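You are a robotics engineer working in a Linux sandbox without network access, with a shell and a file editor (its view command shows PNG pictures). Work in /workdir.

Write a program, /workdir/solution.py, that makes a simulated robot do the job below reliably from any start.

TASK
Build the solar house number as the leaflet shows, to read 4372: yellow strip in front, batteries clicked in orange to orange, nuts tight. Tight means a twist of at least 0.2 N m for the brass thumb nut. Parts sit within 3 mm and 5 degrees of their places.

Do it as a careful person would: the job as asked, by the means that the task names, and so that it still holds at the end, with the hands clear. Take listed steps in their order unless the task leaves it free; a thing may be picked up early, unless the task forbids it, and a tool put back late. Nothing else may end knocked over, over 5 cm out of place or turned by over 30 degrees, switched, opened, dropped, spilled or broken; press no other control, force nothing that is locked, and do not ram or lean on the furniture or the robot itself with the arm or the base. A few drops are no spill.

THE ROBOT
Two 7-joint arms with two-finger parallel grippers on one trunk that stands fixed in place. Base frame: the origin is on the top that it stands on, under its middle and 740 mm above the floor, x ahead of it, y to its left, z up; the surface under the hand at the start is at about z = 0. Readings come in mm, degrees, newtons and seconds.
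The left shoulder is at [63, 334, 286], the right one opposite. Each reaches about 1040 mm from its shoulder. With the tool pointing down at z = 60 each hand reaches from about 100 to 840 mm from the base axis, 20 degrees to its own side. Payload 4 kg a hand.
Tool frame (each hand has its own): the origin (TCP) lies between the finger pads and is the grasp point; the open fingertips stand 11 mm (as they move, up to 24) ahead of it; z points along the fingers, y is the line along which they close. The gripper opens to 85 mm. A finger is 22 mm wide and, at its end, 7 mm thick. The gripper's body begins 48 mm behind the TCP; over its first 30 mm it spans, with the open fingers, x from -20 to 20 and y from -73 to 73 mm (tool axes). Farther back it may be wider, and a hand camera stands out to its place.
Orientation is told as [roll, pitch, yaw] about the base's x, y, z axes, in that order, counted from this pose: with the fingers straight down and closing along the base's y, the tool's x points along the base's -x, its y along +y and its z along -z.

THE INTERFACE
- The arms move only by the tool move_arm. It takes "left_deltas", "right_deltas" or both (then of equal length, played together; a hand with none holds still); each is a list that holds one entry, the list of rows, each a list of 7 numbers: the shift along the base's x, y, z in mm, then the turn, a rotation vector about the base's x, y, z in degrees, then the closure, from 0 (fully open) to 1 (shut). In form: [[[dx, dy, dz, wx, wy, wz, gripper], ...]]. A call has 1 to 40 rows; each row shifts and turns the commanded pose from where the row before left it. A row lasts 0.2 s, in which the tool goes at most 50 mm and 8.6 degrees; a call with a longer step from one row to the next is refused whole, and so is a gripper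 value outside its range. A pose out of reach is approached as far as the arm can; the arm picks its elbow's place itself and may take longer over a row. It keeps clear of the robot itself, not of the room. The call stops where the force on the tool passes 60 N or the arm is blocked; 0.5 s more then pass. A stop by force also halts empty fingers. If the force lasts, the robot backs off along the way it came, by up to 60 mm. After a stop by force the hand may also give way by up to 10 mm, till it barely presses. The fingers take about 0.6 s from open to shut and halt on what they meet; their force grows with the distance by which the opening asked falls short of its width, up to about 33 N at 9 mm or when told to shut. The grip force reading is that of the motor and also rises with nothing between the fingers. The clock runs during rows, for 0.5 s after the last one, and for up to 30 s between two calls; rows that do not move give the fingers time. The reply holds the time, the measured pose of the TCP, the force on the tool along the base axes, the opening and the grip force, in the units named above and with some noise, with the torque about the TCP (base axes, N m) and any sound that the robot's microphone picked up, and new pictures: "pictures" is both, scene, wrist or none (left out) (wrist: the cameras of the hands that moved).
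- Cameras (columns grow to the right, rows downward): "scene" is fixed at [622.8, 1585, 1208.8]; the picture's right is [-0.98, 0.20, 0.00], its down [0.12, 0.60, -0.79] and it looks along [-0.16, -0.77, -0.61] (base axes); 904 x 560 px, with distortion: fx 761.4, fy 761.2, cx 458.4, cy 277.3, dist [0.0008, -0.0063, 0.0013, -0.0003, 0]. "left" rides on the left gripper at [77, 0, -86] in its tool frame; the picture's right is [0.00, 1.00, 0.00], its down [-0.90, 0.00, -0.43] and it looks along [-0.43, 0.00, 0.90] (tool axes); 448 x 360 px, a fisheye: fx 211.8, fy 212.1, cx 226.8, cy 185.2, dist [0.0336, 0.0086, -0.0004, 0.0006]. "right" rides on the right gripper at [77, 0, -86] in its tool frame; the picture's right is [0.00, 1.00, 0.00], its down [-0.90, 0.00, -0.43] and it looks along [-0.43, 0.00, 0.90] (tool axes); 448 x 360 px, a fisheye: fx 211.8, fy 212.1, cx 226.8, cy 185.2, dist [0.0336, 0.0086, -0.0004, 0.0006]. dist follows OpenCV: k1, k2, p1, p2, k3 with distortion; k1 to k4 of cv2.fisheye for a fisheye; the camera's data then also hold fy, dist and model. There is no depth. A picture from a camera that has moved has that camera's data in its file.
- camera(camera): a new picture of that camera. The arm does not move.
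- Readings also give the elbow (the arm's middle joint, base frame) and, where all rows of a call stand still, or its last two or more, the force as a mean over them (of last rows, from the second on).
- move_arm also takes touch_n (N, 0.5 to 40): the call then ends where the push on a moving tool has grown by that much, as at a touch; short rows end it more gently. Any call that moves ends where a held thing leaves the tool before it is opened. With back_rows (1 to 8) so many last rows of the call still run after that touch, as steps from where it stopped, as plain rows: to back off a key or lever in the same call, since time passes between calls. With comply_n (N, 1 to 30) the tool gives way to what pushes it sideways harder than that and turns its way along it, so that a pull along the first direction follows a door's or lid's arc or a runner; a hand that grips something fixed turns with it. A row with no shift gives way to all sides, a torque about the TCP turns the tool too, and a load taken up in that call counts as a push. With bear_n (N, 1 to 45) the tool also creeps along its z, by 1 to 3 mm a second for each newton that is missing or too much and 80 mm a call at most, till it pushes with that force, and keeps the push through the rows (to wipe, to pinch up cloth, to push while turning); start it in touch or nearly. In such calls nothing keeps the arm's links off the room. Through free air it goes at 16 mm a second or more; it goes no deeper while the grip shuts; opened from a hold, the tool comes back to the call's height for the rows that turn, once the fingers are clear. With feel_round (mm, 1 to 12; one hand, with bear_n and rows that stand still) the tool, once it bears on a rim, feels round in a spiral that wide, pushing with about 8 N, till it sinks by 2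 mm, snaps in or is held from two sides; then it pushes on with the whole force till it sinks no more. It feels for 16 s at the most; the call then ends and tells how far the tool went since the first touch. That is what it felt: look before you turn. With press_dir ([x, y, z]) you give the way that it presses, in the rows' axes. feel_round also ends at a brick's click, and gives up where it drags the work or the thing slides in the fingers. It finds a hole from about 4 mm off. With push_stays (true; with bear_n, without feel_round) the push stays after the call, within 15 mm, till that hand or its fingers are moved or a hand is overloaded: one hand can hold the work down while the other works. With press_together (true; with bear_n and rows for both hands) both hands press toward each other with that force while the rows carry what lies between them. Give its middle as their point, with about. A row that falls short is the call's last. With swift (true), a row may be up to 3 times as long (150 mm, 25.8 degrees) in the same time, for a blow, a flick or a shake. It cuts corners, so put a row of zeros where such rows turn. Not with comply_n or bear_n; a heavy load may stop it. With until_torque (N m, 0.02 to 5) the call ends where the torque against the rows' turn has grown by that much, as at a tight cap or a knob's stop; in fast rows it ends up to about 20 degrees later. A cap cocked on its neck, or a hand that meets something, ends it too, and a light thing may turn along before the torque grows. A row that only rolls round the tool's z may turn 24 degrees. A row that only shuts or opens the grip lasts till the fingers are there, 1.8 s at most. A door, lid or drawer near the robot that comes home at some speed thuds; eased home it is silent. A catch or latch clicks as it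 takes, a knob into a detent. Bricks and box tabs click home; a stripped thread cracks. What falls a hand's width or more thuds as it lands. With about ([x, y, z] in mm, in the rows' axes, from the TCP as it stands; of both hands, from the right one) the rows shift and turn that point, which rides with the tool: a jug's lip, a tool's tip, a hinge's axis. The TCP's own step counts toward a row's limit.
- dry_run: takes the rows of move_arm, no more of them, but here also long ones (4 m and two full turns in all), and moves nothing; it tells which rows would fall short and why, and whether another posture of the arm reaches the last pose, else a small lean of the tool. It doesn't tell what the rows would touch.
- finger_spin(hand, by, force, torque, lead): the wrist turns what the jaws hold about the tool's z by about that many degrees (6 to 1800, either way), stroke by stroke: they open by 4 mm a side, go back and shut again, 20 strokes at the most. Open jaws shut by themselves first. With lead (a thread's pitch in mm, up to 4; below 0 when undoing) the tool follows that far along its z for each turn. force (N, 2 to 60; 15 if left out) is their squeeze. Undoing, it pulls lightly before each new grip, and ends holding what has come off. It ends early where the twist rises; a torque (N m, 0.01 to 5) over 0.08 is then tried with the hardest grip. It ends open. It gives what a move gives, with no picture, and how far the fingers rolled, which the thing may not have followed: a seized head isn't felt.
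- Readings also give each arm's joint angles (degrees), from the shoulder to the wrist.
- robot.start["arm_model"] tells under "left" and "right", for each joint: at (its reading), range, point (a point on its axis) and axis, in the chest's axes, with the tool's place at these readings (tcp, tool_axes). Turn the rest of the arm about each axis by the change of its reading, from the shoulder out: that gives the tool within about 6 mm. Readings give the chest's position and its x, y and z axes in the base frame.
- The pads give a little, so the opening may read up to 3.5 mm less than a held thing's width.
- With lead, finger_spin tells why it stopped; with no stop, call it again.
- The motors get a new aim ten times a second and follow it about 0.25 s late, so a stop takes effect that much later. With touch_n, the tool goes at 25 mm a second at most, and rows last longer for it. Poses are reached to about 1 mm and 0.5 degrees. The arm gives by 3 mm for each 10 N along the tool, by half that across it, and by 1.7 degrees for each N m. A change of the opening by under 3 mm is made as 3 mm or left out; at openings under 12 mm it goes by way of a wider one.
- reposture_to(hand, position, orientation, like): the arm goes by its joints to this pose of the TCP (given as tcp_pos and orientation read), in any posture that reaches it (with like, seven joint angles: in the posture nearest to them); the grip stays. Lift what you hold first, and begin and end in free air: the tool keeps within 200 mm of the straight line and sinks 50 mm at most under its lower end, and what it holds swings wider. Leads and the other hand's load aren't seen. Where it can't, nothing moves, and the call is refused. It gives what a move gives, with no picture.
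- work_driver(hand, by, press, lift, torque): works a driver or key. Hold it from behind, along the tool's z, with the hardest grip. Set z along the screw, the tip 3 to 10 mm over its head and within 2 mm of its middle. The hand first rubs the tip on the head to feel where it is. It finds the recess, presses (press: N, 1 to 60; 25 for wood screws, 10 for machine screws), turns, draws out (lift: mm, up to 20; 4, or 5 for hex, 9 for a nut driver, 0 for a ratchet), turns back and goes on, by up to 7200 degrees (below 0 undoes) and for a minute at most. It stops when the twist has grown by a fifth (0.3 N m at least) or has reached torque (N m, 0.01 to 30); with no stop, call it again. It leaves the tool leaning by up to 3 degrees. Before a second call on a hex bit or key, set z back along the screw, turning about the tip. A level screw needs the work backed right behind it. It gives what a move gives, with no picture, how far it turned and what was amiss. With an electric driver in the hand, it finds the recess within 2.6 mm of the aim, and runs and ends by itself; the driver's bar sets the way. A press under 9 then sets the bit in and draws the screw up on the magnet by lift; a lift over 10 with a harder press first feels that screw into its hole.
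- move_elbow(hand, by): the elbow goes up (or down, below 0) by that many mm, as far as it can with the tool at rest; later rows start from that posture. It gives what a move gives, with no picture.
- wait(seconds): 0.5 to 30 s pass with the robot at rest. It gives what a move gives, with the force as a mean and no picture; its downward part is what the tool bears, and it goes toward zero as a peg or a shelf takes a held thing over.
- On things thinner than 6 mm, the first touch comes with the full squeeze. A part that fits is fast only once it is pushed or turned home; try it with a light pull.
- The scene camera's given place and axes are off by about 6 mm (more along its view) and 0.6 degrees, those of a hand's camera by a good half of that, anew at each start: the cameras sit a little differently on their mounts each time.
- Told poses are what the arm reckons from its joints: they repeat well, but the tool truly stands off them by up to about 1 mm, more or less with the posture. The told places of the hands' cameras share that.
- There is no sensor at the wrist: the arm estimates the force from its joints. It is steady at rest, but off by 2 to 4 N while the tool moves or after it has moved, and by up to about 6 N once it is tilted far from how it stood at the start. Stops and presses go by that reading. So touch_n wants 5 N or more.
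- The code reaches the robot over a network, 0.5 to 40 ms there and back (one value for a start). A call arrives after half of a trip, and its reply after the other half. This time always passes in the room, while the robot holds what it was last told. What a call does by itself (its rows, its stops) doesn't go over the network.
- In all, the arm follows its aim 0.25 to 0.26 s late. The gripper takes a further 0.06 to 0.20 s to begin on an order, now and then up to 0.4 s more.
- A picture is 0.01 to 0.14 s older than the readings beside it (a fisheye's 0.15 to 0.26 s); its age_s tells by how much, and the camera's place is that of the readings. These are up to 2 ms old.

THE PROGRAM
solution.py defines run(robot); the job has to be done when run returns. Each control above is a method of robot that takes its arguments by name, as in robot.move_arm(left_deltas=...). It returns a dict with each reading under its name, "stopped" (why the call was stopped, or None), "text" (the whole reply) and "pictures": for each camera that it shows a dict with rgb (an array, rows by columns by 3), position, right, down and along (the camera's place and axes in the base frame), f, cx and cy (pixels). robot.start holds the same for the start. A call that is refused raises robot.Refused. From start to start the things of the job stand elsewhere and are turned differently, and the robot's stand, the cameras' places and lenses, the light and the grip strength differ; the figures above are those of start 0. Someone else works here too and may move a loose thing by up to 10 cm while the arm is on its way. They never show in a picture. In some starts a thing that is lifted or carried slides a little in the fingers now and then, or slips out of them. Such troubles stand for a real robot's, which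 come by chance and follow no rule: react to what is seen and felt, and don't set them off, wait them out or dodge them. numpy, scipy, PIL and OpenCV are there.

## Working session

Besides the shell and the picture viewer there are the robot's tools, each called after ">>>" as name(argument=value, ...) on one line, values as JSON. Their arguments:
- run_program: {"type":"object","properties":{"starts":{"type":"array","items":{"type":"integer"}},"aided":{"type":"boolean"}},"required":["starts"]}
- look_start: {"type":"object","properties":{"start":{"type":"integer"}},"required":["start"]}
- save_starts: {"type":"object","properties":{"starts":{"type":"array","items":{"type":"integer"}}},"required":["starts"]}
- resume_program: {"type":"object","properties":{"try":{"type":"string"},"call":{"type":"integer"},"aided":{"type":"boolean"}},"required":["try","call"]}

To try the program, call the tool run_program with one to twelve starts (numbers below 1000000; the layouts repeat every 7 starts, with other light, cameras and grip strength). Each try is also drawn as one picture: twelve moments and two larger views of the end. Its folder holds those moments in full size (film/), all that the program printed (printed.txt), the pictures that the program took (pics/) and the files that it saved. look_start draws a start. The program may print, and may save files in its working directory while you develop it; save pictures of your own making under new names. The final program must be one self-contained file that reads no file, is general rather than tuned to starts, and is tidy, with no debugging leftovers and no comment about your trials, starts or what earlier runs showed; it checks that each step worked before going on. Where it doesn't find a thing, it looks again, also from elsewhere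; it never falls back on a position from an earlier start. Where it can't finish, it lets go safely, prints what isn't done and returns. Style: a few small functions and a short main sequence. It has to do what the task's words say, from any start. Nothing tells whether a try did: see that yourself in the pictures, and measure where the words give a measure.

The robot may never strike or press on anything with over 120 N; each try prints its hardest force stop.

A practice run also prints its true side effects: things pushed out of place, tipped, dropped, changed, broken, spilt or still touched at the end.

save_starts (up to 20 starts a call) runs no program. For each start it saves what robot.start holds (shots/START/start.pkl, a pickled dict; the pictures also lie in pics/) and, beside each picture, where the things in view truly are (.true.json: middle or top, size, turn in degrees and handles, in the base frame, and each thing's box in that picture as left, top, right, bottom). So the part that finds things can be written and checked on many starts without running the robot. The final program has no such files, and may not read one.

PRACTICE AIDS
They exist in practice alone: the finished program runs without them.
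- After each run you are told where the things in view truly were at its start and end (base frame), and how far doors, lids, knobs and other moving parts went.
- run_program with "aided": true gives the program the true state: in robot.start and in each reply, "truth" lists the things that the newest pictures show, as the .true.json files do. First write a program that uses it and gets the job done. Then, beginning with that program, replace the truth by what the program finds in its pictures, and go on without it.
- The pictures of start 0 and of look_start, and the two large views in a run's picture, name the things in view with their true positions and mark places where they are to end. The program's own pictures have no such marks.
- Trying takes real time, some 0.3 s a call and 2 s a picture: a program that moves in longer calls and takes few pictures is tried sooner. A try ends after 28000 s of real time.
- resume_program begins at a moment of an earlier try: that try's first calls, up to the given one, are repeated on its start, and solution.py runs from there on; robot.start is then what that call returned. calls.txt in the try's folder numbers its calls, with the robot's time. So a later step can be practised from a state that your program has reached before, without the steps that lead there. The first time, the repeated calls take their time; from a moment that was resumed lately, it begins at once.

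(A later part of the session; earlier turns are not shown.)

```bash
cd /workdir; ls; wc -l src/*.py dev/*.py; cat dev/build.sh; ls runs
```

```text
dev
pics
runs
shots
solution.py
src
start0
v
   135 src/a_geometry.py
    87 src/b_parts.py
   116 src/c_arm.py
   292 src/d_vision.py
   209 src/e_robot.py
   178 src/f_look.py
   272 src/g_job.py
    45 dev/base.py
     5 dev/crop.py
    17 dev/e1.py
    43 dev/e2.py
    30 dev/e3.py
    27 dev/e4.py
    25 dev/e5.py
    30 dev/e6.py
    26 dev/fake.py
    29 dev/fit1.py
   100 dev/fit2.py
    58 dev/hb.py
    65 dev/hooks.py
    21 dev/kin0.py
    28 dev/lib.py
     1 dev/model4.py
    10 dev/mont.py
    38 dev/off.py
    17 dev/ortho.py
    25 dev/p1.py
    24 dev/p2.py
    22 dev/p3.py
    33 dev/p4.py
    24 dev/p5.py
    14 dev/p6.py
     8 dev/p7.py
    13 dev/proj.py
    10 dev/s1.py
     4 dev/t1.py
    25 dev/t2.py
    13 dev/t_arm.py
    27 dev/t_cal.py
    24 dev/t_find.py
    24 dev/t_plan.py
     5 dev/t_s1.py
   116 dev/vis0.py
  2315 total
#!/bin/bash
# build.sh [extra files...]: sources + extras -> solution.py
cd /workdir; cat src/*.py "$@" > solution.py; python3 -c "import ast;ast.parse(open('solution.py').read())"; wc -l solution.py
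002_start4
003_start4
004_start2
005_start0
005_start11
005_start4
005_start9
006_start5
007_start4
008_start4
009_start4
010_start4
011_start4
012_start4
013_start4
014_start4
015_start4
016_start20
016_start21
016_start22
016_start23
016_start24
016_start25
016_start26
016_start27
016_start28
016_start29
016_start30
016_start31
017_start20
017_start21
017_start22
017_start23
017_start24
017_start25
017_start26
```

```bash
cd /workdir; cat src/a_geometry.py src/b_parts.py src/c_arm.py
```

```text
import functools
import itertools

import cv2
import numpy as np
from scipy.sparse.csgraph import dijkstra
from scipy.spatial.transform import Rotation

HANDS = ("left", "right")
X, Y, Z = np.eye(3)


# ---------------------------------------------------------------- poses and solids

def pose(position=(0, 0, 0), rotation=np.eye(3)):
    matrix = np.eye(4)
    matrix[:3, :3], matrix[:3, 3] = rotation, position
    return matrix


def shift(x=0.0, y=0.0, z=0.0):
    return pose((x, y, z))


def turn(x=0.0, y=0.0, z=0.0):
    """The pose that turns by this rotation vector, in degrees."""
    return pose(rotation=Rotation.from_rotvec([x, y, z], degrees=True).as_matrix())


def nudge(step):
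    """The pose for six numbers: a shift in mm and a rotation vector in degrees."""
    return shift(*step[:3]) @ turn(*step[3:])


def inverse(matrix):
    return pose(-matrix[:3, :3].T @ matrix[:3, 3], matrix[:3, :3].T)


def place(matrix, points):
    return np.asarray(points, float) @ matrix[:3, :3].T + matrix[:3, 3]


def step_between(start, end):
    """Shift and rotation vector, in the outer frame, that lead from one pose to another."""
    spin = Rotation.from_matrix(end[:3, :3] @ start[:3, :3].T).as_rotvec(degrees=True)
    return np.r_[end[:3, 3] - start[:3, 3], spin]


def advance(start, step):
    """The pose reached from the start by a shift and a turn about the outer frame's axes."""
    return pose(start[:3, 3] + step[:3], turn(*step[3:])[:3, :3] @ start[:3, :3])


def gap(start, end):
    """Distance and angle between two poses."""
    step = step_between(start, end)
    return np.linalg.norm(step[:3]), np.linalg.norm(step[3:])


def unit(vectors):
    return vectors / (np.linalg.norm(vectors, axis=-1, keepdims=True) + 1e-12)


def heading(matrix):
    return np.degrees(np.arctan2(matrix[1, 0], matrix[0, 0]))


def prism(bottom, top, colour):
    """A convex solid between two rings of corners; colour None stands for one whose edges are not used."""
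    return np.array(bottom, float), np.array(top, float), colour


def box(xs, ys, zs, colour):
    ring = [(xs[0], ys[0]), (xs[1], ys[0]), (xs[1], ys[1]), (xs[0], ys[1])]
    return prism(*[[(x, y, z) for x, y in ring] for z in zs], colour)


def rod(start, end, radius, colour, end_radius=None, sides=20):
    axis = unit(np.subtract(end, start, dtype=float))
    across = unit(np.cross(axis, Y if abs(axis[1]) < 0.9 else X))
    angles = np.arange(sides)[:, None] * 2 * np.pi / sides
    ring = (np.cos(angles) * across + np.sin(angles) * np.cross(axis, across)) * (1 + 3.3 / sides ** 2)
    return prism(start + radius * ring, end + (end_radius or radius) * ring, colour)


class Shape:
    """A union of convex solids, with their faces and edges laid out for ray casting."""

    def __init__(self, solids):
        corners, normals, offsets, edges, owners = [], [], [], [], []
        for index, (bottom, top, _) in enumerate(solids):
            count, corner, face = len(bottom), len(corners), len(normals)
            middle = (bottom.mean(0) + top.mean(0)) / 2
            for a, b, c in [(bottom[i], bottom[i - 1], top[i]) for i in range(count)] + [bottom[:3], top[:3]]:
                normal = unit(np.cross(b - a, c - a))
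                normals.append(normal * np.sign(normal @ (a - middle)))
                offsets.append(normals[-1] @ a)
                owners.append(index)
            for i in range(count):
                a, b, side = corner + i, corner + (i - 1) % count, face + i
                edges += [(a, b, side, face + count), (a + count, b + count, side, face + count + 1),
                          (a, a + count, side, face + (i + 1) % count)]
            corners += [*bottom, *top]
        self.corners, self.normals, self.offsets = np.array(corners), np.array(normals), np.array(offsets)
        self.edges, self.owners = np.array(edges), np.array(owners)
        self.first_faces = np.searchsorted(owners, np.arange(len(solids)))
        self.colours = np.array([solids[owner][2] or (np.nan,) * 3 for owner in owners], float)
        self.pieces = [((bottom.mean(0) + top.mean(0)) / 2, colour) for bottom, top, colour in solids]
        self.bounds = np.array([self.corners.min(0), self.corners.max(0)])

    def cast(self, origins, rays):
        """Depth (inf for a miss) and face of each ray's first hit."""
        origins, rays = np.broadcast_arrays(origins, rays + 1e-9)
        depth, face = np.full(len(rays), np.inf), np.zeros(len(rays), int)
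        slabs = (self.bounds[:, None] - origins) / rays
        near = slabs.min(0).max(1) < slabs.max(0).min(1)
        if near.any():
            slope = rays[near] @ self.normals.T + 1e-12
            reach = (self.offsets - origins[near] @ self.normals.T) / slope
            inward = np.where(slope < 0, reach, -np.inf)
            enter = np.maximum.reduceat(inward, self.first_faces, axis=1)
            leave = np.minimum.reduceat(np.where(slope > 0, reach, np.inf), self.first_faces, axis=1)
            enter[(enter > leave) | (enter < 0)] = np.inf
            depth[near] = enter.min(1)
            face[near] = np.where(self.owners == enter.argmin(1)[:, None], inward, -np.inf).argmax(1)
        return depth, face

    def front_edges(self, origin):
        """The edges of the coloured faces that are turned to the origin."""
        facing = (self.normals @ origin > self.offsets) & ~np.isnan(self.colours[:, 0])
        return self.edges[facing[self.edges[:, 2:]].any(1)]

    def distance(self, points):
        """A lower bound of each point's distance from the shape."""
        return np.maximum.reduceat(points @ self.normals.T - self.offsets, self.first_faces, axis=-1).min(-1)


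# ---------------------------------------------------------------- the kit
# Each part has x to the right, -y to the front and z up, as the leaflet shows it.

WOOD, BLACK, GREY, WHITE = (200, 168, 118), (48, 47, 50), (100, 102, 108), (215, 213, 208)
STEEL, YELLOW, BRASS, SHADOW = (170, 168, 165), (215, 190, 100), (170, 135, 40), (45, 37, 22)
ORANGE, GREEN, BLUE = (205, 105, 35), (45, 125, 65), (30, 35, 100)
SLOTS, BAYS, STUDS = (-102, -34, 34, 102), (-66, 0, 66), (-150, 150)
DIGITS = {  # the stroke of each digit on its tile, as (x, z)
    "2": [(-13, 58), (-8, 67), (1, 68), (9, 62), (9, 52), (-11, 24), (18, 24)],
    "3": [(-11, 64), (-3, 69), (6, 66), (9, 57), (3, 47), (-3, 46), (7, 41), (10, 31), (4, 22), (-5, 21), (-12, 25)],
    "4": [(8, 18), (8, 70), (-14, 39), (17, 39)],
    "5": [(12, 67), (-7, 67), (-7, 47), (3, 49), (10, 42), (10, 30), (3, 22), (-6, 21), (-13, 25)],
    "7": [(-16, 66), (12, 66), (-8, 20)]}


def frame_solids():
    solids = [box((-164, 164), (-39.4, 39.4), (0, 13), BLACK), box((-50.3, 50.3), (-34.1, -21.8), (13, 14.3), YELLOW)]
    solids += [box((max(x - 9.5, -139), min(x + 9.5, 139)), (-10, 10), (13, 78), None) for x in range(-136, 137, 68)]
    for x in STUDS:
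        solids += [rod((x, 0, 13), (x, 0, 106), 7.8, BLACK), rod((x, 0, 106), (x, 0, 127.5), 3, STEEL),
                   rod((x, 0, 127.5), (x, 0, 129), 3, STEEL, end_radius=2)]
    return solids


def rail_solids():
    solids = [box((-165, 165), (-24, 24), (0, 11), GREY), box((-129, 129), (-26.3, -23.9), (2, 9), YELLOW)]
    for x in BAYS:
        solids += [box((x + 25.8, x + 28.7), (-7.8, 7.8), (10, 22), ORANGE),
                   box((x - 28.7, x - 25.8), (-7.8, 7.8), (10, 22), STEEL),
                   box((x + 16.1, x + 24.1), (-17.4, -15.4), (10, 11.2), WHITE),
                   box((x + 19.1, x + 21.1), (-20.4, -12.4), (10, 11.2), WHITE)]
    return solids + [rod((x, 0, 1), (x, 0, 11.1), 3.9, SHADOW) for x in STUDS]


def hood_solids():
    return [box((-165, 165), (-23.9, 23.9), (0, 5.6), BLACK), box((-105.7, 105.7), (-23.9, 23.9), (5, 23.4), BLACK),
            box((-100.5, 100.5), (-20.3, 20.3), (20, 23.7), BLUE)]


def nut_solids():
    return [rod((0, 0, 0), (0, 0, 6), 8, BRASS), rod((0, 0, 6), (0, 0, 16), 13.1, BRASS),
            rod((0, 0, -0.1), (0, 0, 16.1), 3.4, SHADOW)]


def stand_solids():
    """The mast and the columns of the arms."""
    return [rod((0, 0, 0), (0, 0, 48), 52, None), box((-100, 75), (-25, 25), (48, 102), None),
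            rod((10, 0, 100), (-210, 0, 900), 24, None, sides=12),
            rod((60, 330, 0), (60, 330, 240), 48, None), rod((60, -330, 0), (60, -330, 240), 48, None)]


class Kind:
    """A sort of thing: its shape, how many there are, the poses it can rest in and where it can be pinched.

    A pinch is a point, the direction across the pads, the width there and how far the tips reach below the point.
    """

    def __init__(self, name, solids, count=1, rests=(shift(),), pinches=()):
        self.name, self.shape, self.count, self.rests, self.pinches = name, Shape(solids), count, rests, pinches


FRAME = Kind("frame", frame_solids())
RAIL = Kind("rail", rail_solids(), pinches=[((x, -1.1, 6), Y, 50.3, 4) for x in (0, -20, 20)])
HOOD = Kind("hood", hood_solids(), pinches=[((x, 0, 12), Y, 48, 9) for x in (0, -20, 20)])
TILE = Kind("tile", [box((-29.8, 29.8), (-3.95, 3.95), (0, 89.4), WHITE)], 5, [shift(z=8)], [((0, 0, 76), Y, 9, 17)])
BATTERY = Kind("battery", [rod((-24.8, 0, 0), (9.2, 0, 0), 6.9, GREEN), rod((9.2, 0, 0), (23.4, 0, 0), 6.9, ORANGE)],
               3, [shift(z=13), shift(z=7)], [((0, 0, 0), Y, 13.7, 3.7)])
NUT = Kind("nut", nut_solids(), 2, pinches=[((0, 0, 11), turn(z=yaw)[:3, 0], 25.6, 6.5) for yaw in range(0, 180, 30)])
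LEAFLET = Kind("leaflet", [prism(*[[(x, -96, 0), (x, 96, 0), (x, 96, 265)] for x in (-210, 210)], WHITE)])
STAND = Kind("stand", stand_solids())
WALL = Kind("wall", [box((-2000, 2000), (0, 500), (0, 2000), None)])


class Part:
    """A thing whose pose is kept relative to what carries it: an arm, another part or, with None, the table."""

    def __init__(self, kind, local, carrier=None):
        self.kind, self.local, self.carrier, self.digit = kind, local, carrier, None

    @property
    def pose(self):
        return self.local if self.carrier is None else self.carrier.pose @ self.local

    def pass_to(self, carrier):
        self.local, self.carrier = self.pose if carrier is None else inverse(carrier.pose) @ self.pose, carrier


# ---------------------------------------------------------------- arms

TOOL_DOWN = np.diag([-1.0, 1.0, -1.0, 1.0])
UPPER_ARM, FOREARM, WRIST_TO_TCP = 420.8, 314.4, 309.5
LIMIT_MARGIN = np.array([6, 6, 6, 2.5, 6, 5, 8])


def fingertip(width):
    """How far the fingertips stand ahead of the TCP at this opening."""
    return np.sqrt(57.15 ** 2 - (width / 2 - 4.9) ** 2) - 32.6


def hand_balls(width):
    """Balls (x, y, z, radius) in the tool frame that fill the gripper, its camera and the wrist."""
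    tip = fingertip(width)
    balls = [(0, 0, -100, 44), (0, 0, -145, 44), (0, 0, -195, 45), (0, 0, -250, 52),
             (76, 0, -98, 24), (50, 0, -115, 20), (58, 28, -158, 24), (58, -28, -158, 24)]
    for side in (-1, 1):
        balls += [(x, side * (width / 2 + 4), tip - up, 4.5) for x in (-7, 7) for up in (4.5, 16, 28)]
        balls += [(0, side * (width / 2 + 13), tip - 50, 19), (0, side * (width / 4 + 32), -64, 20)]
    return np.array(balls, float)


def zyz_angles(rotations, flip):
    sign = -1 if flip else 1
    r = rotations
    return np.stack([np.arctan2(sign * r[:, 1, 2], sign * r[:, 0, 2]), sign * np.arccos(np.clip(r[:, 2, 2], -1, 1)),
                     np.arctan2(sign * r[:, 2, 1], -sign * r[:, 2, 0])], 1)


class Chain:
    """The kinematics of one arm; postures are rows of seven joint angles."""

    def __init__(self, model, chest):
        self.points, self.axes = np.add(model["point"], chest), unit(np.array(model["axis"]))
        self.tool = pose(np.add(model["tcp"], chest), np.transpose(model["tool_axes"]))
        self.limits = np.transpose(model["range"]) + [LIMIT_MARGIN, -LIMIT_MARGIN]
        self.limits[0, 3] = 18
        self.points, self.axes, self.tool = [part[0] for part in self.frames(-np.array([model["at"]]))]
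        self.signs = np.round(self.axes.sum(1))
        self.shoulder = np.array([*self.points[0, :2], self.points[1, 2]])

    def frames(self, postures):
        """Joint points, joint axes and tool pose of each posture."""
        rotation, offset = np.tile(np.eye(3), (len(postures), 1, 1)), np.zeros((len(postures), 3))
        points, axes = [], []
        for point, axis, angles in zip(self.points, self.axes, np.transpose(postures)):
            points.append(rotation @ point + offset)
            axes.append(rotation @ axis)
            rotation = rotation @ Rotation.from_rotvec(angles[:, None] * axis, degrees=True).as_matrix()
            offset = points[-1] - rotation @ point
        links = np.tile(np.eye(4), (len(postures), 1, 1))
        links[:, :3, :3], links[:, :3, 3] = rotation, offset
        return np.stack(points, 1), np.stack(axes, 1), links @ self.tool

    def allows(self, postures):
        return ((postures > self.limits[0]) & (postures < self.limits[1])).all(-1)

    def converge(self, postures, target):
        """The postures near the given ones that reach the target, and which of them do."""
        for _ in range(4):
            points, axes, tools = self.frames(postures)
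            spin = Rotation.from_matrix(target[:3, :3] @ tools[:, :3, :3].transpose(0, 2, 1)).as_rotvec()
            error = np.c_[target[:3, 3] - tools[:, :3, 3], 300 * spin]
            columns = np.concatenate([np.cross(axes, tools[:, None, :3, 3] - points), 300 * axes], 2)
            weights = np.linalg.solve(columns.transpose(0, 2, 1) @ columns + 4 * np.eye(6), error[..., None])
            postures = postures + np.degrees(columns @ weights)[..., 0]
        return postures, (np.linalg.norm(error, axis=1) < 1) & self.allows(postures)

    def postures(self, target):
        """Postures that reach the target with the elbow at various places, and how awkward each is."""
        reach = place(target, (0, 0, -WRIST_TO_TCP)) - self.shoulder
        length, line = np.linalg.norm(reach), unit(reach)
        if not 240 < length < UPPER_ARM + FOREARM - 1:
            return np.zeros((0, 7)), np.zeros(0)
        along = (UPPER_ARM ** 2 - FOREARM ** 2 + length ** 2) / (2 * length)
        up = unit(Z - line * line[2])
        swivel = np.radians([0, -8, 8, -18, 18, -30, 30, -45, 45, -60, 60])[:, None]
        elbow = line * along + np.sqrt(UPPER_ARM ** 2 - along ** 2) * (np.cos(swivel) * up + np.sin(swivel) * np.cross(line, up))
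        upper, lower, hinge = unit(elbow), unit(reach - elbow), unit(np.cross(elbow, reach))
        upper_frame = np.stack([np.cross(hinge, upper), hinge, upper], 2)
        wrist_frame = np.stack([np.cross(hinge, lower), hinge, lower], 1) @ target[:3, :3] @ self.tool[:3, :3].T
        bend = np.arccos((upper * lower).sum(1))
        seeds = np.degrees(np.concatenate([np.c_[zyz_angles(upper_frame, a), bend, zyz_angles(wrist_frame, b)]
                                           for a in (0, 1) for b in (0, 1)])) * self.signs
        usable = (np.abs(seeds[:, 2]) < 110) & (np.abs(seeds[:, 4]) < 120)
        postures, reached = self.converge(seeds[usable], target) if usable.any() else (seeds[:0], usable[:0])
        postures, swivel = postures[reached], np.degrees(np.tile(swivel[:, 0], 4))[usable][reached]
        cramp = np.clip(20 - np.minimum(postures - self.limits[0], self.limits[1] - postures), 0, None) * [1, 1, 1, .5, 1, 1, 2]
        return postures, np.abs(swivel) + 0.3 * np.abs(postures[:, [2, 4]]).sum(1) + cramp.sum(1)

    def follow(self, posture, targets):
        """The postures passed on straight tool moves through the targets, or None where a joint runs out."""
        passed, now = [posture], self.frames([posture])[2][0]
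        for target in targets:
            step = step_between(now, target)
            count = int(max(np.linalg.norm(step[:3]) / 15, np.linalg.norm(step[3:]) / 6)) + 1
            for _ in range(count):
                now = advance(now, step / count)
                postures, reached = self.converge(passed[-1][None], now)
                if not reached[0] or np.abs(postures[0] - passed[-1]).max() > 25:
                    return None
                passed.append(postures[0])
        return np.array(passed)

    def balls(self, postures, tool_balls):
        """Centres and radii of the balls that fill the arm from the shoulder to what it holds."""
        points, axes, tools = self.frames(postures)
        shoulder, elbow, wrist = np.broadcast_to(self.shoulder, points[:, 0].shape), points[:, 3], points[:, 5]
        links = [shoulder + share * (elbow - shoulder) for share in (0, .17, .33, .5, .67, .83, 1)]
        links += [elbow + share * (wrist - elbow) for share in (.2, .4, .6, .8, 1)]
        hand = tool_balls[:, :3] @ tools[:, :3, :3].transpose(0, 2, 1) + tools[:, None, :3, 3]
        radii = [62, 62, 56, 50, 54, 60, 66, 58, 50, 42, 48, 54]
        return np.concatenate([np.stack(links, 1), hand], 1), np.r_[radii, tool_balls[:, 3]]
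```

```bash
cd /workdir; cat src/d_vision.py src/e_robot.py
```

```text
# ---------------------------------------------------------------- measuring in pictures

SIDE_SHADE = np.array([0.78, 0.72, 0.63])
TINTS = {  # ranges of green against purple, red against blue, and log brightness
    WOOD: ((0.01, 0.065), (0.11, 0.28), (-0.55, 9)), BLACK: ((-0.3, 0.1), (-1, 0.3), (-9, -0.75)),
    GREY: ((-0.05, 0.05), (-0.08, 0.07), (-0.75, -0.1)), WHITE: ((-0.05, 0.05), (-0.08, 0.1), (0.05, 9)),
    BLUE: ((-1, 0.03), (-1, 0.01), (-9, 9)), GREEN: ((0.2, 2), (-1, 0.2), (-9, 9)),
    ORANGE: ((-1, -0.01), (0.15, 1), (-9, 9)), YELLOW: ((0.06, 0.3), (0.11, 1), (-9, 9)),
    BRASS: ((0.07, 0.4), (0.11, 1), (-9, 9))}


def likeness(image, colour):
    """From 0 to 1, how much each pixel looks like a thing of this colour."""
    red, green, blue = np.moveaxis(image + 8, -1, 0)
    total = red + green + blue
    features = np.stack([(2 * green - red - blue) / total, (red - blue) / total, np.log(total / 500)], -1)
    low, high = np.transpose(TINTS[colour])
    return np.float32(np.clip(0.5 + np.minimum(features - low, high - features) / [0.03, 0.05, 0.25], 0, 1).prod(-1))


def finger_solids(width):
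    """The pads, whose outlines are used, and the links and body that only hide things."""
    tip, inner = fingertip(width) - 1.2, width / 2 - 0.45
    solids = [box((-22, 22), (-48, 48), (-140, -48), None)]
    for side in (-1, 1):
        links = (([(inner + 5, tip - 4), (inner + 14, tip - 4), (inner + 19, tip - 38), (inner + 5, tip - 38)], 9),
                 ([(inner - 2, tip - 34), (inner + 34, tip - 38), (76, -90), (0, -80)], 22))
        solids += [prism(*[[(x, side * y, z) for y, z in ring] for x in (-half, half)], None) for ring, half in links]
        solids.append(box((-9.55, 9.55), (side * inner, side * (inner + 7.9)), (tip - 37.5, tip), BLACK))
    return solids


class View:
    """A hand camera's picture, balanced so that the table has the colour WOOD."""

    def __init__(self, picture, arm):
        self.arm, self.tool, self.fingers = arm, arm.pose, Shape(finger_solids(arm.width))
        self.focal, self.centre = np.array([picture["f"], picture["fy"]]), np.array([picture["cx"], picture["cy"]])
        self.angles = np.linspace(0, np.pi, 3000)
        self.radii = self.angles * np.polyval([*picture["dist"][::-1], 1], np.minimum(self.angles, 1.5) ** 2)
        image = np.float32(picture["rgb"])
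        red, green, blue = image[:240:3, ::3].reshape(-1, 3).T + 1
        wooden = (red > 70) & (np.abs(green / red - 0.84) < 0.13) & (np.abs(blue / red - 0.58) < 0.2)
        table = np.median([red[wooden], green[wooden], blue[wooden]], axis=1) if wooden.sum() > 300 else WOOD
        self.image = image * np.float32(np.divide(WOOD, table))
        self.likeness = functools.cache(functools.partial(likeness, self.image))
        self.clear = np.ones(image.shape[:2], np.float32)
        self.hide([arm, arm.load] if arm.load else [arm])

    @property
    def camera(self):
        return self.tool @ self.arm.camera.local

    def pixels(self, points):
        local = place(inverse(self.camera), points)
        angle = np.arctan2(np.linalg.norm(local[..., :2], axis=-1), local[..., 2])
        return self.centre + self.focal * unit(local[..., :2]) * np.interp(angle, self.angles, self.radii)[..., None]

    def rays(self, pixels):
        flat = (pixels - self.centre) / self.focal
        angle = np.interp(np.linalg.norm(flat, axis=-1, keepdims=True), self.radii, self.angles)
        return np.concatenate([unit(flat) * np.sin(angle), np.cos(angle)], -1) @ self.camera[:3, :3].T

    def shows(self, pixels):
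        size = np.array(self.image.shape[1::-1])
        inside = ((pixels > 3) & (pixels < size - 4)).all(-1)
        return inside & (np.linalg.norm(pixels - self.centre, axis=-1) < size[0] / 2)

    def colours(self, pixels, image=None):
        grid = np.float32(pixels)
        return cv2.remap(self.image if image is None else image, grid[..., 0], grid[..., 1], cv2.INTER_LINEAR)

    def body(self, part):
        """Shape and pose of a part; an arm stands for its fingers as they were in this picture."""
        if part is self.arm:
            return self.fingers, self.tool
        return part.kind.shape, self.tool @ part.local if part.carrier is self.arm else part.pose

    def hide(self, parts):
        """Leave what these parts cover out of searches."""
        rows, columns = self.clear.shape
        pixels = np.stack(np.mgrid[1.5:columns:4, 1.5:rows:4], -1).reshape(-1, 2)
        clear = self.shows(pixels) & (self.render(pixels, parts)[1][:, 0] < 0)
        self.clear *= cv2.resize(np.float32(clear).reshape(columns // 4, -1).T, (columns, rows)) > 0.9

    def render(self, pixels, parts):
        """The colour expected at each pixel, and the part and face that give it."""
        rays, origin = self.rays(pixels), self.camera[:3, 3]
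        depth, colour = np.full(len(rays), np.inf), np.tile(np.float64(WOOD), (len(rays), 1))
        hits = np.full((len(rays), 2), -1)
        for index, (shape, where) in enumerate(map(self.body, parts)):
            reach, face = shape.cast(place(inverse(where), origin), rays @ where[:3, :3])
            nearer = reach < depth
            light = np.clip(shape.normals[face[nearer]] @ where[2, :3], 0, 1)[:, None]
            colour[nearer] = shape.colours[face[nearer]] * (SIDE_SHADE + light * (1 - SIDE_SHADE))
            depth[nearer], hits[nearer, 0], hits[nearer, 1] = reach[nearer], index, face[nearer]
        return colour, hits


def edge_samples(view, part, others):
    """Points on the part's edges that should show clearly, with their pixels, normals and colour steps."""
    shape, where = view.body(part)
    edges = shape.front_edges(place(inverse(where), view.camera[:3, 3]))
    ends = shape.corners[edges[:, :2]]
    lengths = np.linalg.norm(np.diff(view.pixels(place(where, ends)), axis=1)[:, 0], axis=1)
    counts = np.clip(2.2 * np.sqrt(lengths) - 2, 1, 40).astype(int)
    shares = np.concatenate([np.zeros(0)] + [(np.arange(count) + 0.5) / count for count in counts])[:, None]
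    edges, ends = np.repeat(edges, counts, 0), np.repeat(ends, counts, 0)
    points = ends[:, 0] + shares * (ends[:, 1] - ends[:, 0])
    pixels = view.pixels(place(where, points))
    normals = unit(view.pixels(place(where, points + 0.01 * unit(ends[:, 1] - ends[:, 0]))) - pixels)[:, ::-1] * [1, -1]
    probes = pixels[:, None] + np.array([-0.1, 0.1, -1.4, 1.4, -3, 3])[:, None] * normals[:, None]
    parts = [part] + [other for other in [view.arm, *others] if other is not part]
    colours, hits = view.render(probes.reshape(-1, 2), parts)
    colours, hits = colours.reshape(-1, 6, 3), hits.reshape(-1, 6, 2)[:, :2]
    step = colours[:, 0] - colours[:, 1]
    contrast, clutter = np.linalg.norm(step, axis=1), np.linalg.norm(colours[:, 2:4] - colours[:, :2], axis=2).max(1)
    own = ((hits[..., :1] == 0) & (hits[..., 1:] == edges[:, None, 2:])).any((1, 2))
    keep = own & view.shows(pixels) & (contrast > 40) & (clutter < contrast / 2) & ~np.isnan(colours).any((1, 2))
    return points[keep], pixels[keep], normals[keep], step[keep]


def match_edges(view, part, others, reach):
    """Where the part's edges are found within reach pixels: points, pixels, normals and weights (0: not found)."""
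    points, pixels, normals, steps = edge_samples(view, part, others)
    if not len(points):
        return points, pixels, normals, np.zeros(0)
    offsets = np.arange(-reach - 1, reach + 1.01, 0.25)
    lines = pixels[:, None] + offsets[:, None] * normals[:, None]
    profiles = sum(view.colours(lines + aside * normals[:, None, ::-1] * [1, -1]) for aside in (-1, 0, 1)) / 3
    slopes = np.einsum("nsc,nc->ns", profiles[:, :-6] - profiles[:, 6:], unit(steps))
    before, peak, after, offsets = slopes[:, :-2], slopes[:, 1:-1], slopes[:, 2:], offsets[4:-4]
    merit = np.where((peak >= before) & (peak > after), peak * np.exp(-0.5 * (offsets / (reach + 1)) ** 2), 0)
    best = np.arange(len(points)), merit.argmax(1)
    before, peak, after = before[best], peak[best], after[best]
    found = (merit[best] > 0) & (peak > np.maximum(8, 0.12 * np.linalg.norm(steps, axis=1)))
    offset = offsets[best[1]] + found * 0.125 * (after - before) / np.maximum(2 * peak - before - after, 1e-6)
    return points, pixels + offset[:, None] * normals, normals, found * np.minimum(peak / 40, 1)


def edge_errors(matches):
    """The distances in pixels between the modelled edges and the found ones, and their weights."""
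    errors = [((view.pixels(place(view.body(part)[1], points)) - pixels) * normals).sum(1)
              for view, part, (points, pixels, normals, _) in matches]
    return np.concatenate(errors), np.concatenate([match[2][3] for match in matches])


def fit(pairs, freedom, others, reaches=(6, 3, 2)):
    """Adjust poses until the edges of each (view, part) pair lie on those in the picture.

    freedom gives for each part or camera how far it may be off (mm and degrees, in its carrier's axes).
    Returns how well each part then agrees.
    """
    starts, spread = [item.local for item in freedom], np.concatenate(list(freedom.values()), dtype=float)
    free, state = np.flatnonzero(spread), np.zeros(len(spread))

    def errors_at(values):
        for item, start, step in zip(freedom, starts, (values * spread).reshape(-1, 6)):
            item.local = advance(start, step)
        return edge_errors(matches)

    for reach in reaches:
        matches = [(view, part, match_edges(view, part, others, reach)) for view, part in pairs]
        errors, weights = errors_at(state)
        slopes = np.transpose([errors_at(state + 1e-3 * axis)[0] - errors for axis in np.eye(len(state))[free]]) / 1e-3
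        change = np.zeros(len(free))
        for scale in (reach, reach / 2, reach / 4, reach / 4):
            trust = weights / (1 + ((errors + slopes @ change) / scale) ** 2) / (0.2 * reach + 0.2) ** 2
            change = -np.linalg.solve(slopes.T * trust @ slopes + np.eye(len(free)), slopes.T * trust @ errors + state[free])
        state[free] += change
        errors_at(state)
    return {part: agreement([match for match in matches if match[1] is part], 0.65 * reach) for _, part in pairs}


def agreement(matches, tolerance):
    """The share of a part's edges that lie on the picture's, in the direction where it is least; nan if hidden."""
    errors, weights = edge_errors(matches)
    if len(errors) < 8:
        return np.nan
    shares = []
    for axis in (X, Y):
        moved = [(view, part, (points + 0.1 * axis, *rest)) for view, part, (points, *rest) in matches]
        sway = (edge_errors(moved)[0] - errors) ** 2
        shares.append(sway @ ((weights > 0) & (np.abs(errors) < tolerance)) / (sway.sum() + sway.max(initial=1e-9)))
    return min(shares)


# ---------------------------------------------------------------- finding things

def seen(views, points, colour):
    """For a grid of points, from 1 (this colour) to -1 (wood), with near views counting most; 0 where none shows it."""
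    total = weight = 0
    for view in views:
        pixels = view.pixels(points)
        share = view.colours(pixels, view.clear) * (300 / np.linalg.norm(points - view.camera[:3, 3], axis=-1)) ** 4
        total = total + share * view.colours(pixels, view.likeness(colour) - view.likeness(WOOD))
        weight = weight + share
    return np.float32(total / (weight + 0.005))


def table_grid(centre, radius, step):
    offsets = np.arange(-radius, radius + step, step)
    return np.stack(np.meshgrid(centre[0] + offsets, centre[1] + offsets, [0], indexing="ij"), -1)[:, :, 0]


def marks(kind, rest, margin):
    """Points on a resting part that have a colour (weight above 0) and points around it that lack it (below 0)."""
    corners = place(rest, kind.shape.corners)
    inner, outer = [], []
    for low, high in zip(corners.min(0)[:2], corners.max(0)):
        count = round(0.75 * np.sqrt(high - low))
        middles = low + (np.arange(count) + 0.5) / count * (high - low)
        inner.append(np.r_[middles[0], middles, middles[-1]])
        outer.append(np.r_[low - margin, middles, high + margin])
    inner, outer = [np.stack(np.meshgrid(*axes, [500]), -1).reshape(-1, 3) for axes in (inner, outer)]
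    depth, face = kind.shape.cast(place(inverse(rest), inner), -rest[2, :3])
    colours = [tuple(colour) for colour in kind.shape.colours[face]]
    usable = np.isfinite(depth) & [colour in TINTS for colour in colours]
    inside, around = usable & (inner == outer).all(1), usable & (inner != outer).any(1)
    weights = inside / inside.sum() - around / around.sum()
    return [(*outer[i, :2], round((500 - depth[i]) / 3) * 3, colours[i], weights[i]) for i in np.flatnonzero(usable)]


def likely_poses(kind, rest, views, centre, radius, least):
    """Poses within the radius at which the views show the part's colours, the likeliest first."""
    size = np.ptp(place(rest, kind.shape.corners), axis=0)[:2]
    step = round(np.clip(size.min() / 8, 3, 10))
    border = int(np.linalg.norm(size) / 2 / step) + 4
    points, template = table_grid(centre, radius + border * step, step), marks(kind, rest, 1.3 * step + 2)
    layers = {(z, colour): seen(views, points + z * Z, colour) for z, colour in {m[2:4] for m in template}}
    count = len(points) - 2 * border
    best, best_yaw = np.zeros((2, count, count), np.float32)
    for yaw in np.arange(0, 360, np.degrees(2 * step / size.max())):
        score = np.zeros_like(best)
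        cells = np.rint(place(turn(z=yaw), [mark[:3] for mark in template]) / step).astype(int) + border
        for (row, column, _), (_, _, z, colour, weight) in zip(cells, template):
            score += np.float32(weight) * layers[z, colour][row:row + count, column:column + count]
        best_yaw[score > best], best = yaw, np.maximum(best, score)
    for _ in range(kind.count + 3):
        row, column = np.unravel_index(best.argmax(), best.shape)
        if best[row, column] > least:
            yield shift(*points[row + border, column + border]) @ turn(z=best_yaw[row, column]) @ rest
        cv2.circle(best, (int(column), int(row)), int(size.max() / 2 / step) + 1, 0, -1)


def resemblance(kind, where, views):
    """How well the coloured pieces of a part in this pose show their colours."""
    return np.sum([seen(views, place(where, [[middle]]), colour) for middle, colour in kind.shape.pieces if colour in TINTS])


def back_edge(views, frame):
    """The pose of the table's edge behind the frame: x along it, y away from the table."""
    points = table_grid(frame[:3, 3], 900, 10)
    wooden, depths, options = -seen(views, points, WHITE), np.arange(250, 900, 5), []
    for yaw in range(-45, 46):
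        strips = np.histogram(place(inverse(frame @ turn(z=yaw)), points)[..., 1], depths, weights=wooden)[0]
        beyond = strips[::-1].cumsum()[::-1]
        options.append((beyond.min(), yaw, depths[beyond.argmin()]))
    _, yaw, depth = min(options)
    return frame @ turn(z=yaw) @ shift(y=depth)


def digit_fits(tile, views, parts):
    """How well each digit matches the ink on the tile's front face."""
    xs, zs = np.meshgrid(np.arange(-22, 23, 2), np.arange(14, 77, 2))
    points = place(tile.pose, np.stack([xs, np.full(xs.shape, -4), zs], -1))
    ink, weight = np.zeros((2, *xs.shape))
    for view in views:
        sight = place(inverse(tile.pose), view.camera[:3, 3]) - [0, 0, 45]
        pixels = view.pixels(points)
        shown = view.shows(pixels) & (view.render(pixels.reshape(-1, 2), [tile, view.arm, *parts])[1][:, 0] == 0).reshape(xs.shape)
        if -unit(sight)[1] > 0.25 and shown.mean() > 0.5:
            share, red = shown * (sight[1] / (sight @ sight)) ** 4, view.colours(pixels)[..., 0]
            ink, weight = ink - share * red / red[shown].mean(), weight + share
    fits = dict.fromkeys(DIGITS, 0)
    for digit, stroke in DIGITS.items() if (weight > 0).mean() > 0.7 else ():
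        drawn = cv2.polylines(np.zeros((90, 60), np.float32), [np.add(stroke, (30, 0))], False, 1, 8)
        fits[digit] = np.corrcoef(cv2.blur(drawn, (7, 7))[zs, xs + 30][weight > 0], ink[weight > 0] / weight[weight > 0])[0, 1]
    return fits


def read_digit(tile, views, parts):
    """Turn the tile's pose so that its digit is in front, and note the digit if it is plain to read."""
    for _ in range(2):
        fits = digit_fits(tile, views, parts)
        second, first = sorted(fits, key=fits.get)[-2:]
        if fits[first] > max(0.65, fits[second] + 0.08):
            tile.digit = first
            return
        tile.local = tile.local @ turn(z=180)


# ---------------------------------------------------------------- moving

OPEN, MARGIN, SWITCH_COST = 85, 12, 30
CARRY_HEIGHT, ABOVE_PARTS, ABOVE_LEAFLET = 170, 130, 270


class Setback(Exception):
    """Something went wrong that another attempt may put right."""


class Missing(Exception):
    """The job cannot go on."""


class Arm:
    """One arm with its latest readings, its camera and what it holds."""

    def __init__(self, robot, hand):
        self.robot, self.hand, self.closure, self.load = robot, hand, 0.0, None
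        self.chain = Chain(robot.start["arm_model"][hand], robot.start["chest position"])
        self.read(robot.start)
        picture = robot.start["pictures"][hand]
        axes = Rotation.from_matrix(np.transpose([picture["right"], picture["down"], picture["along"]])).as_matrix()
        self.camera = Part(None, inverse(self.pose) @ pose(picture["position"], axes), self)
        self.parked = self.joints

    def read(self, reply):
        def reading(name):
            return np.array(reply[f"{self.hand}_{name}"])

        rotation = Rotation.from_euler("xyz", reading("orientation"), degrees=True).as_matrix()
        self.reply, self.pose = reply, pose(reading("tcp_pos"), rotation) @ TOOL_DOWN
        self.joints, self.width, self.force = reading("joint angles"), reading("grip_width"), reading("ft_force")
        if self.load and self.width < 4:
            raise Setback(f"the {self.load.kind.name} slipped out of the fingers")

    def play(self, steps, **options):
        rows = [[*map(float, step), self.closure] for step in steps]
        self.read(self.robot.move_arm(**{f"{self.hand}_deltas": [rows]}, **options))

    def move(self, target, pace=35, **options):
        """Go straight to the target; tells whether the call ended early."""
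        step = step_between(self.pose, target)
        count = int(max(np.linalg.norm(step[:3]) / pace, np.linalg.norm(step[3:]) / 6)) + 1
        self.play([step / count] * min(count, 40), **options)
        return bool(self.reply["stopped"])

    def reach(self, target):
        """Go straight to the target through free air."""
        if self.move(target) or gap(self.pose, target)[0] > 5:
            raise Setback("the arm was held up")

    def settle(self, target):
        """Go to the target and correct what the arm falls short sideways."""
        for _ in range(3):
            self.reach(target)
            if np.linalg.norm((target - self.pose)[:2, 3]) < 0.35:
                return

    def touch_down(self, target, force):
        """Go down toward the target till the hand presses with this force; returns how far above it that is."""
        for _ in range(3):
            before = self.pose[2, 3]
            if not self.move(shift(z=-4 - 0.4 * force) @ target, touch_n=force):
                raise Setback("nothing was there to touch")
            if min(before - self.pose[2, 3], self.pose[2, 3] - target[2, 3]) < 1.5:
                break
        return self.pose[2, 3] - target[2, 3]

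    def aim_jaws(self, width):
        """Set the opening for the next move."""
        self.closure = float(np.clip(1 - width / OPEN, 0, 1))

    def grip(self, width):
        self.aim_jaws(width)
        self.play(np.zeros((1, 6)))

    def swing(self, goal):
        """Go to a posture by the joints."""
        for posture in np.linspace(self.joints, goal, int(np.abs(goal - self.joints).max() / 60) + 2)[1:]:
            tool = self.chain.frames([posture])[2][0] @ TOOL_DOWN
            orientation = Rotation.from_matrix(tool[:3, :3]).as_euler("xyz", degrees=True)
            try:
                self.read(self.robot.reposture_to(hand=self.hand, position=tool[:3, 3].tolist(),
                                                  orientation=orientation.tolist(), like=posture.tolist()))
            except self.robot.Refused as refusal:
                raise Setback(f"the arm could not swing ({refusal})")
            if self.reply["stopped"]:
                raise Setback("the arm was held up")

    def look(self):
        self.play(np.zeros((1, 6)), pictures="wrist")
        return View(self.reply["pictures"][self.hand], self)

    def balls(self):
        """Balls in the tool frame that fill the hand and what it holds."""
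        return np.concatenate([hand_balls(self.width), *([load_balls(self.load)] if self.load else [])])


def load_balls(part):
    low, high = part.kind.shape.bounds
    counts = np.ceil((high - low) / 26).astype(int)
    cell = (high - low) / counts
    centres = place(part.local, low + (np.indices(counts).reshape(3, -1).T + 0.5) * cell)
    return np.c_[centres, np.full(len(centres), np.linalg.norm(cell) / 2)]


def ball_gaps(centres, radii, other_centres, other_radii):
    """How far each ball is from the nearest of the other balls."""
    distances = np.linalg.norm(centres[..., None, :] - other_centres[..., None, :, :], axis=-1)
    return (distances - other_radii).min(-1) - radii


class Bench:
    """The two arms and what is known of the things around them. One arm works while the other is parked."""

    def __init__(self, robot):
        self.arms = [Arm(robot, hand) for hand in HANDS]
        self.parts, self.floor, self.active = [Part(STAND, shift())], ABOVE_LEAFLET, self.arms[0]
        self.frame, self.last_seen, self.bare, self.random = None, {}, [], np.random.default_rng(0)

    def other(self, arm):
        return self.arms[arm is self.arms[0]]

    def room(self, arm, postures, balls, floor, skip=None, beside=None):
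        """The least free distance around the arm in each posture; the other arm is parked or in the posture beside."""
        other = self.other(arm)
        centres, radii = arm.chain.balls(postures, balls)
        neighbour = other.chain.balls([other.parked if beside is None else beside], hand_balls(OPEN))
        gaps = [ball_gaps(centres, radii, *neighbour) - 10, centres[:, 6:, 2] - radii[6:] - floor,
                ball_gaps(centres[:, 12:], radii[12:], centres[:, :6], radii[:6]) - 5]
        for part in self.parts:
            if part is not skip and part is not arm.load:
                gaps.append(part.kind.shape.distance(place(inverse(part.pose), centres[:, 3:])) - radii[3:])
        return np.concatenate(gaps, 1).min(1)

    def approach(self, arm, targets, balls, width=OPEN, skip=None):
        """Cost and posture at the first target from which straight moves lead safely through the rest; inf if none."""
        postures, costs = arm.chain.postures(targets[0])
        if len(postures):
            costs = costs + 0.1 * np.abs(postures - arm.joints).max(1)
            clear = self.room(arm, postures, balls, self.floor) > MARGIN
            for index in [index for index in costs.argsort() if clear[index]][:5]:
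                passed = arm.chain.follow(postures[index], targets[1:])
                if passed is not None and self.room(arm, passed, hand_balls(width), 0, skip).min() > 0.5:
                    return costs[index], postures[index]
        return np.inf, None

    def route(self, arm, goal):
        """The quickest free way to the goal through a random web of postures."""
        def room(postures):
            return self.room(arm, postures, arm.balls(), self.floor, beside=self.other(arm).joints)

        def passable(start, end):
            postures = np.linspace(start, end, int(np.abs(end - start).max() / 2.5) + 2)
            away = np.abs(postures[:, None] - nodes[:2]).max(2)
            return (room(postures) > np.minimum((room(nodes[:2]) - 4 + 1.5 * away).min(1), 2.5 * MARGIN)).all()

        nodes = arm.joints + self.random.choice([0, 0.25, 0.5, 0.75, 1], (500, 1)) * (goal - arm.joints)
        nodes += self.random.normal(size=(500, 7)) * [30, 25, 15, 25, 15, 20, 20] * self.random.uniform(0.1, 1.5, (500, 1))
        nodes = np.r_[[arm.joints, goal], nodes[arm.chain.allows(nodes) & (room(nodes) > 2.5 * MARGIN)][:120]]
        lengths, checked = np.linalg.norm((nodes[:, None] - nodes) * [1, 1, 1, 1, 1, 1, 0.5], axis=2) + 15, set()
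        for _ in range(400):
            path, before = [1], dijkstra(lengths, indices=0, return_predecessors=True)[1]
            while path[0] > 0:
                path.insert(0, before[path[0]])
            if path[0] < 0:
                break
            for a, b in set(zip(path, path[1:])) - checked:
                checked.add((a, b))
                lengths[a, b] = lengths[b, a] = lengths[a, b] * passable(nodes[a], nodes[b])
            if lengths[path[:-1], path[1:]].all():
                return nodes[path[1:]]
        raise Setback("no free way for the arm")

    def travel(self, arm, goal):
        if np.ptp(arm.chain.balls([arm.joints, goal], arm.balls())[0], axis=0).max() > 10:
            for posture in self.route(arm, goal):
                arm.swing(posture)

    def bring(self, arm, goal):
        """Park the other arm and take this one to the posture."""
        self.active, other = arm, self.other(arm)
        self.travel(other, other.parked)
        self.travel(arm, goal)

    def look_at(self, point, towards, distance=340):
        """A view of the point from about this direction, or None if no hand gets there."""
        arms = [self.active] if self.active.load else self.arms
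        for lean in (0, 18):
            options = []
            for arm, spin, roll in itertools.product(arms, range(0, 360, 90) if lean else [0], range(0, 360, 45)):
                camera = shift(*point) @ facing(towards) @ turn(z=spin) @ turn(x=lean) @ turn(z=roll) @ shift(z=-distance)
                cost, posture = self.approach(arm, [camera @ shift(*-arm.camera.local[:3, 3])], arm.balls())
                options.append((cost + SWITCH_COST * (arm is not self.active), arm, posture))
            cost, arm, posture = min(options, key=lambda option: option[0])
            if cost < np.inf:
                self.bring(arm, posture)
                return arm.look()
        return None


def facing(direction, across=(0.1, 1, 0)):
    """The turn of a tool that comes from this direction and closes about along across."""
    along = -unit(np.asarray(direction, float))
    ahead = unit(np.cross(across, along))
    return pose(rotation=np.c_[ahead, np.cross(along, ahead), along])
```

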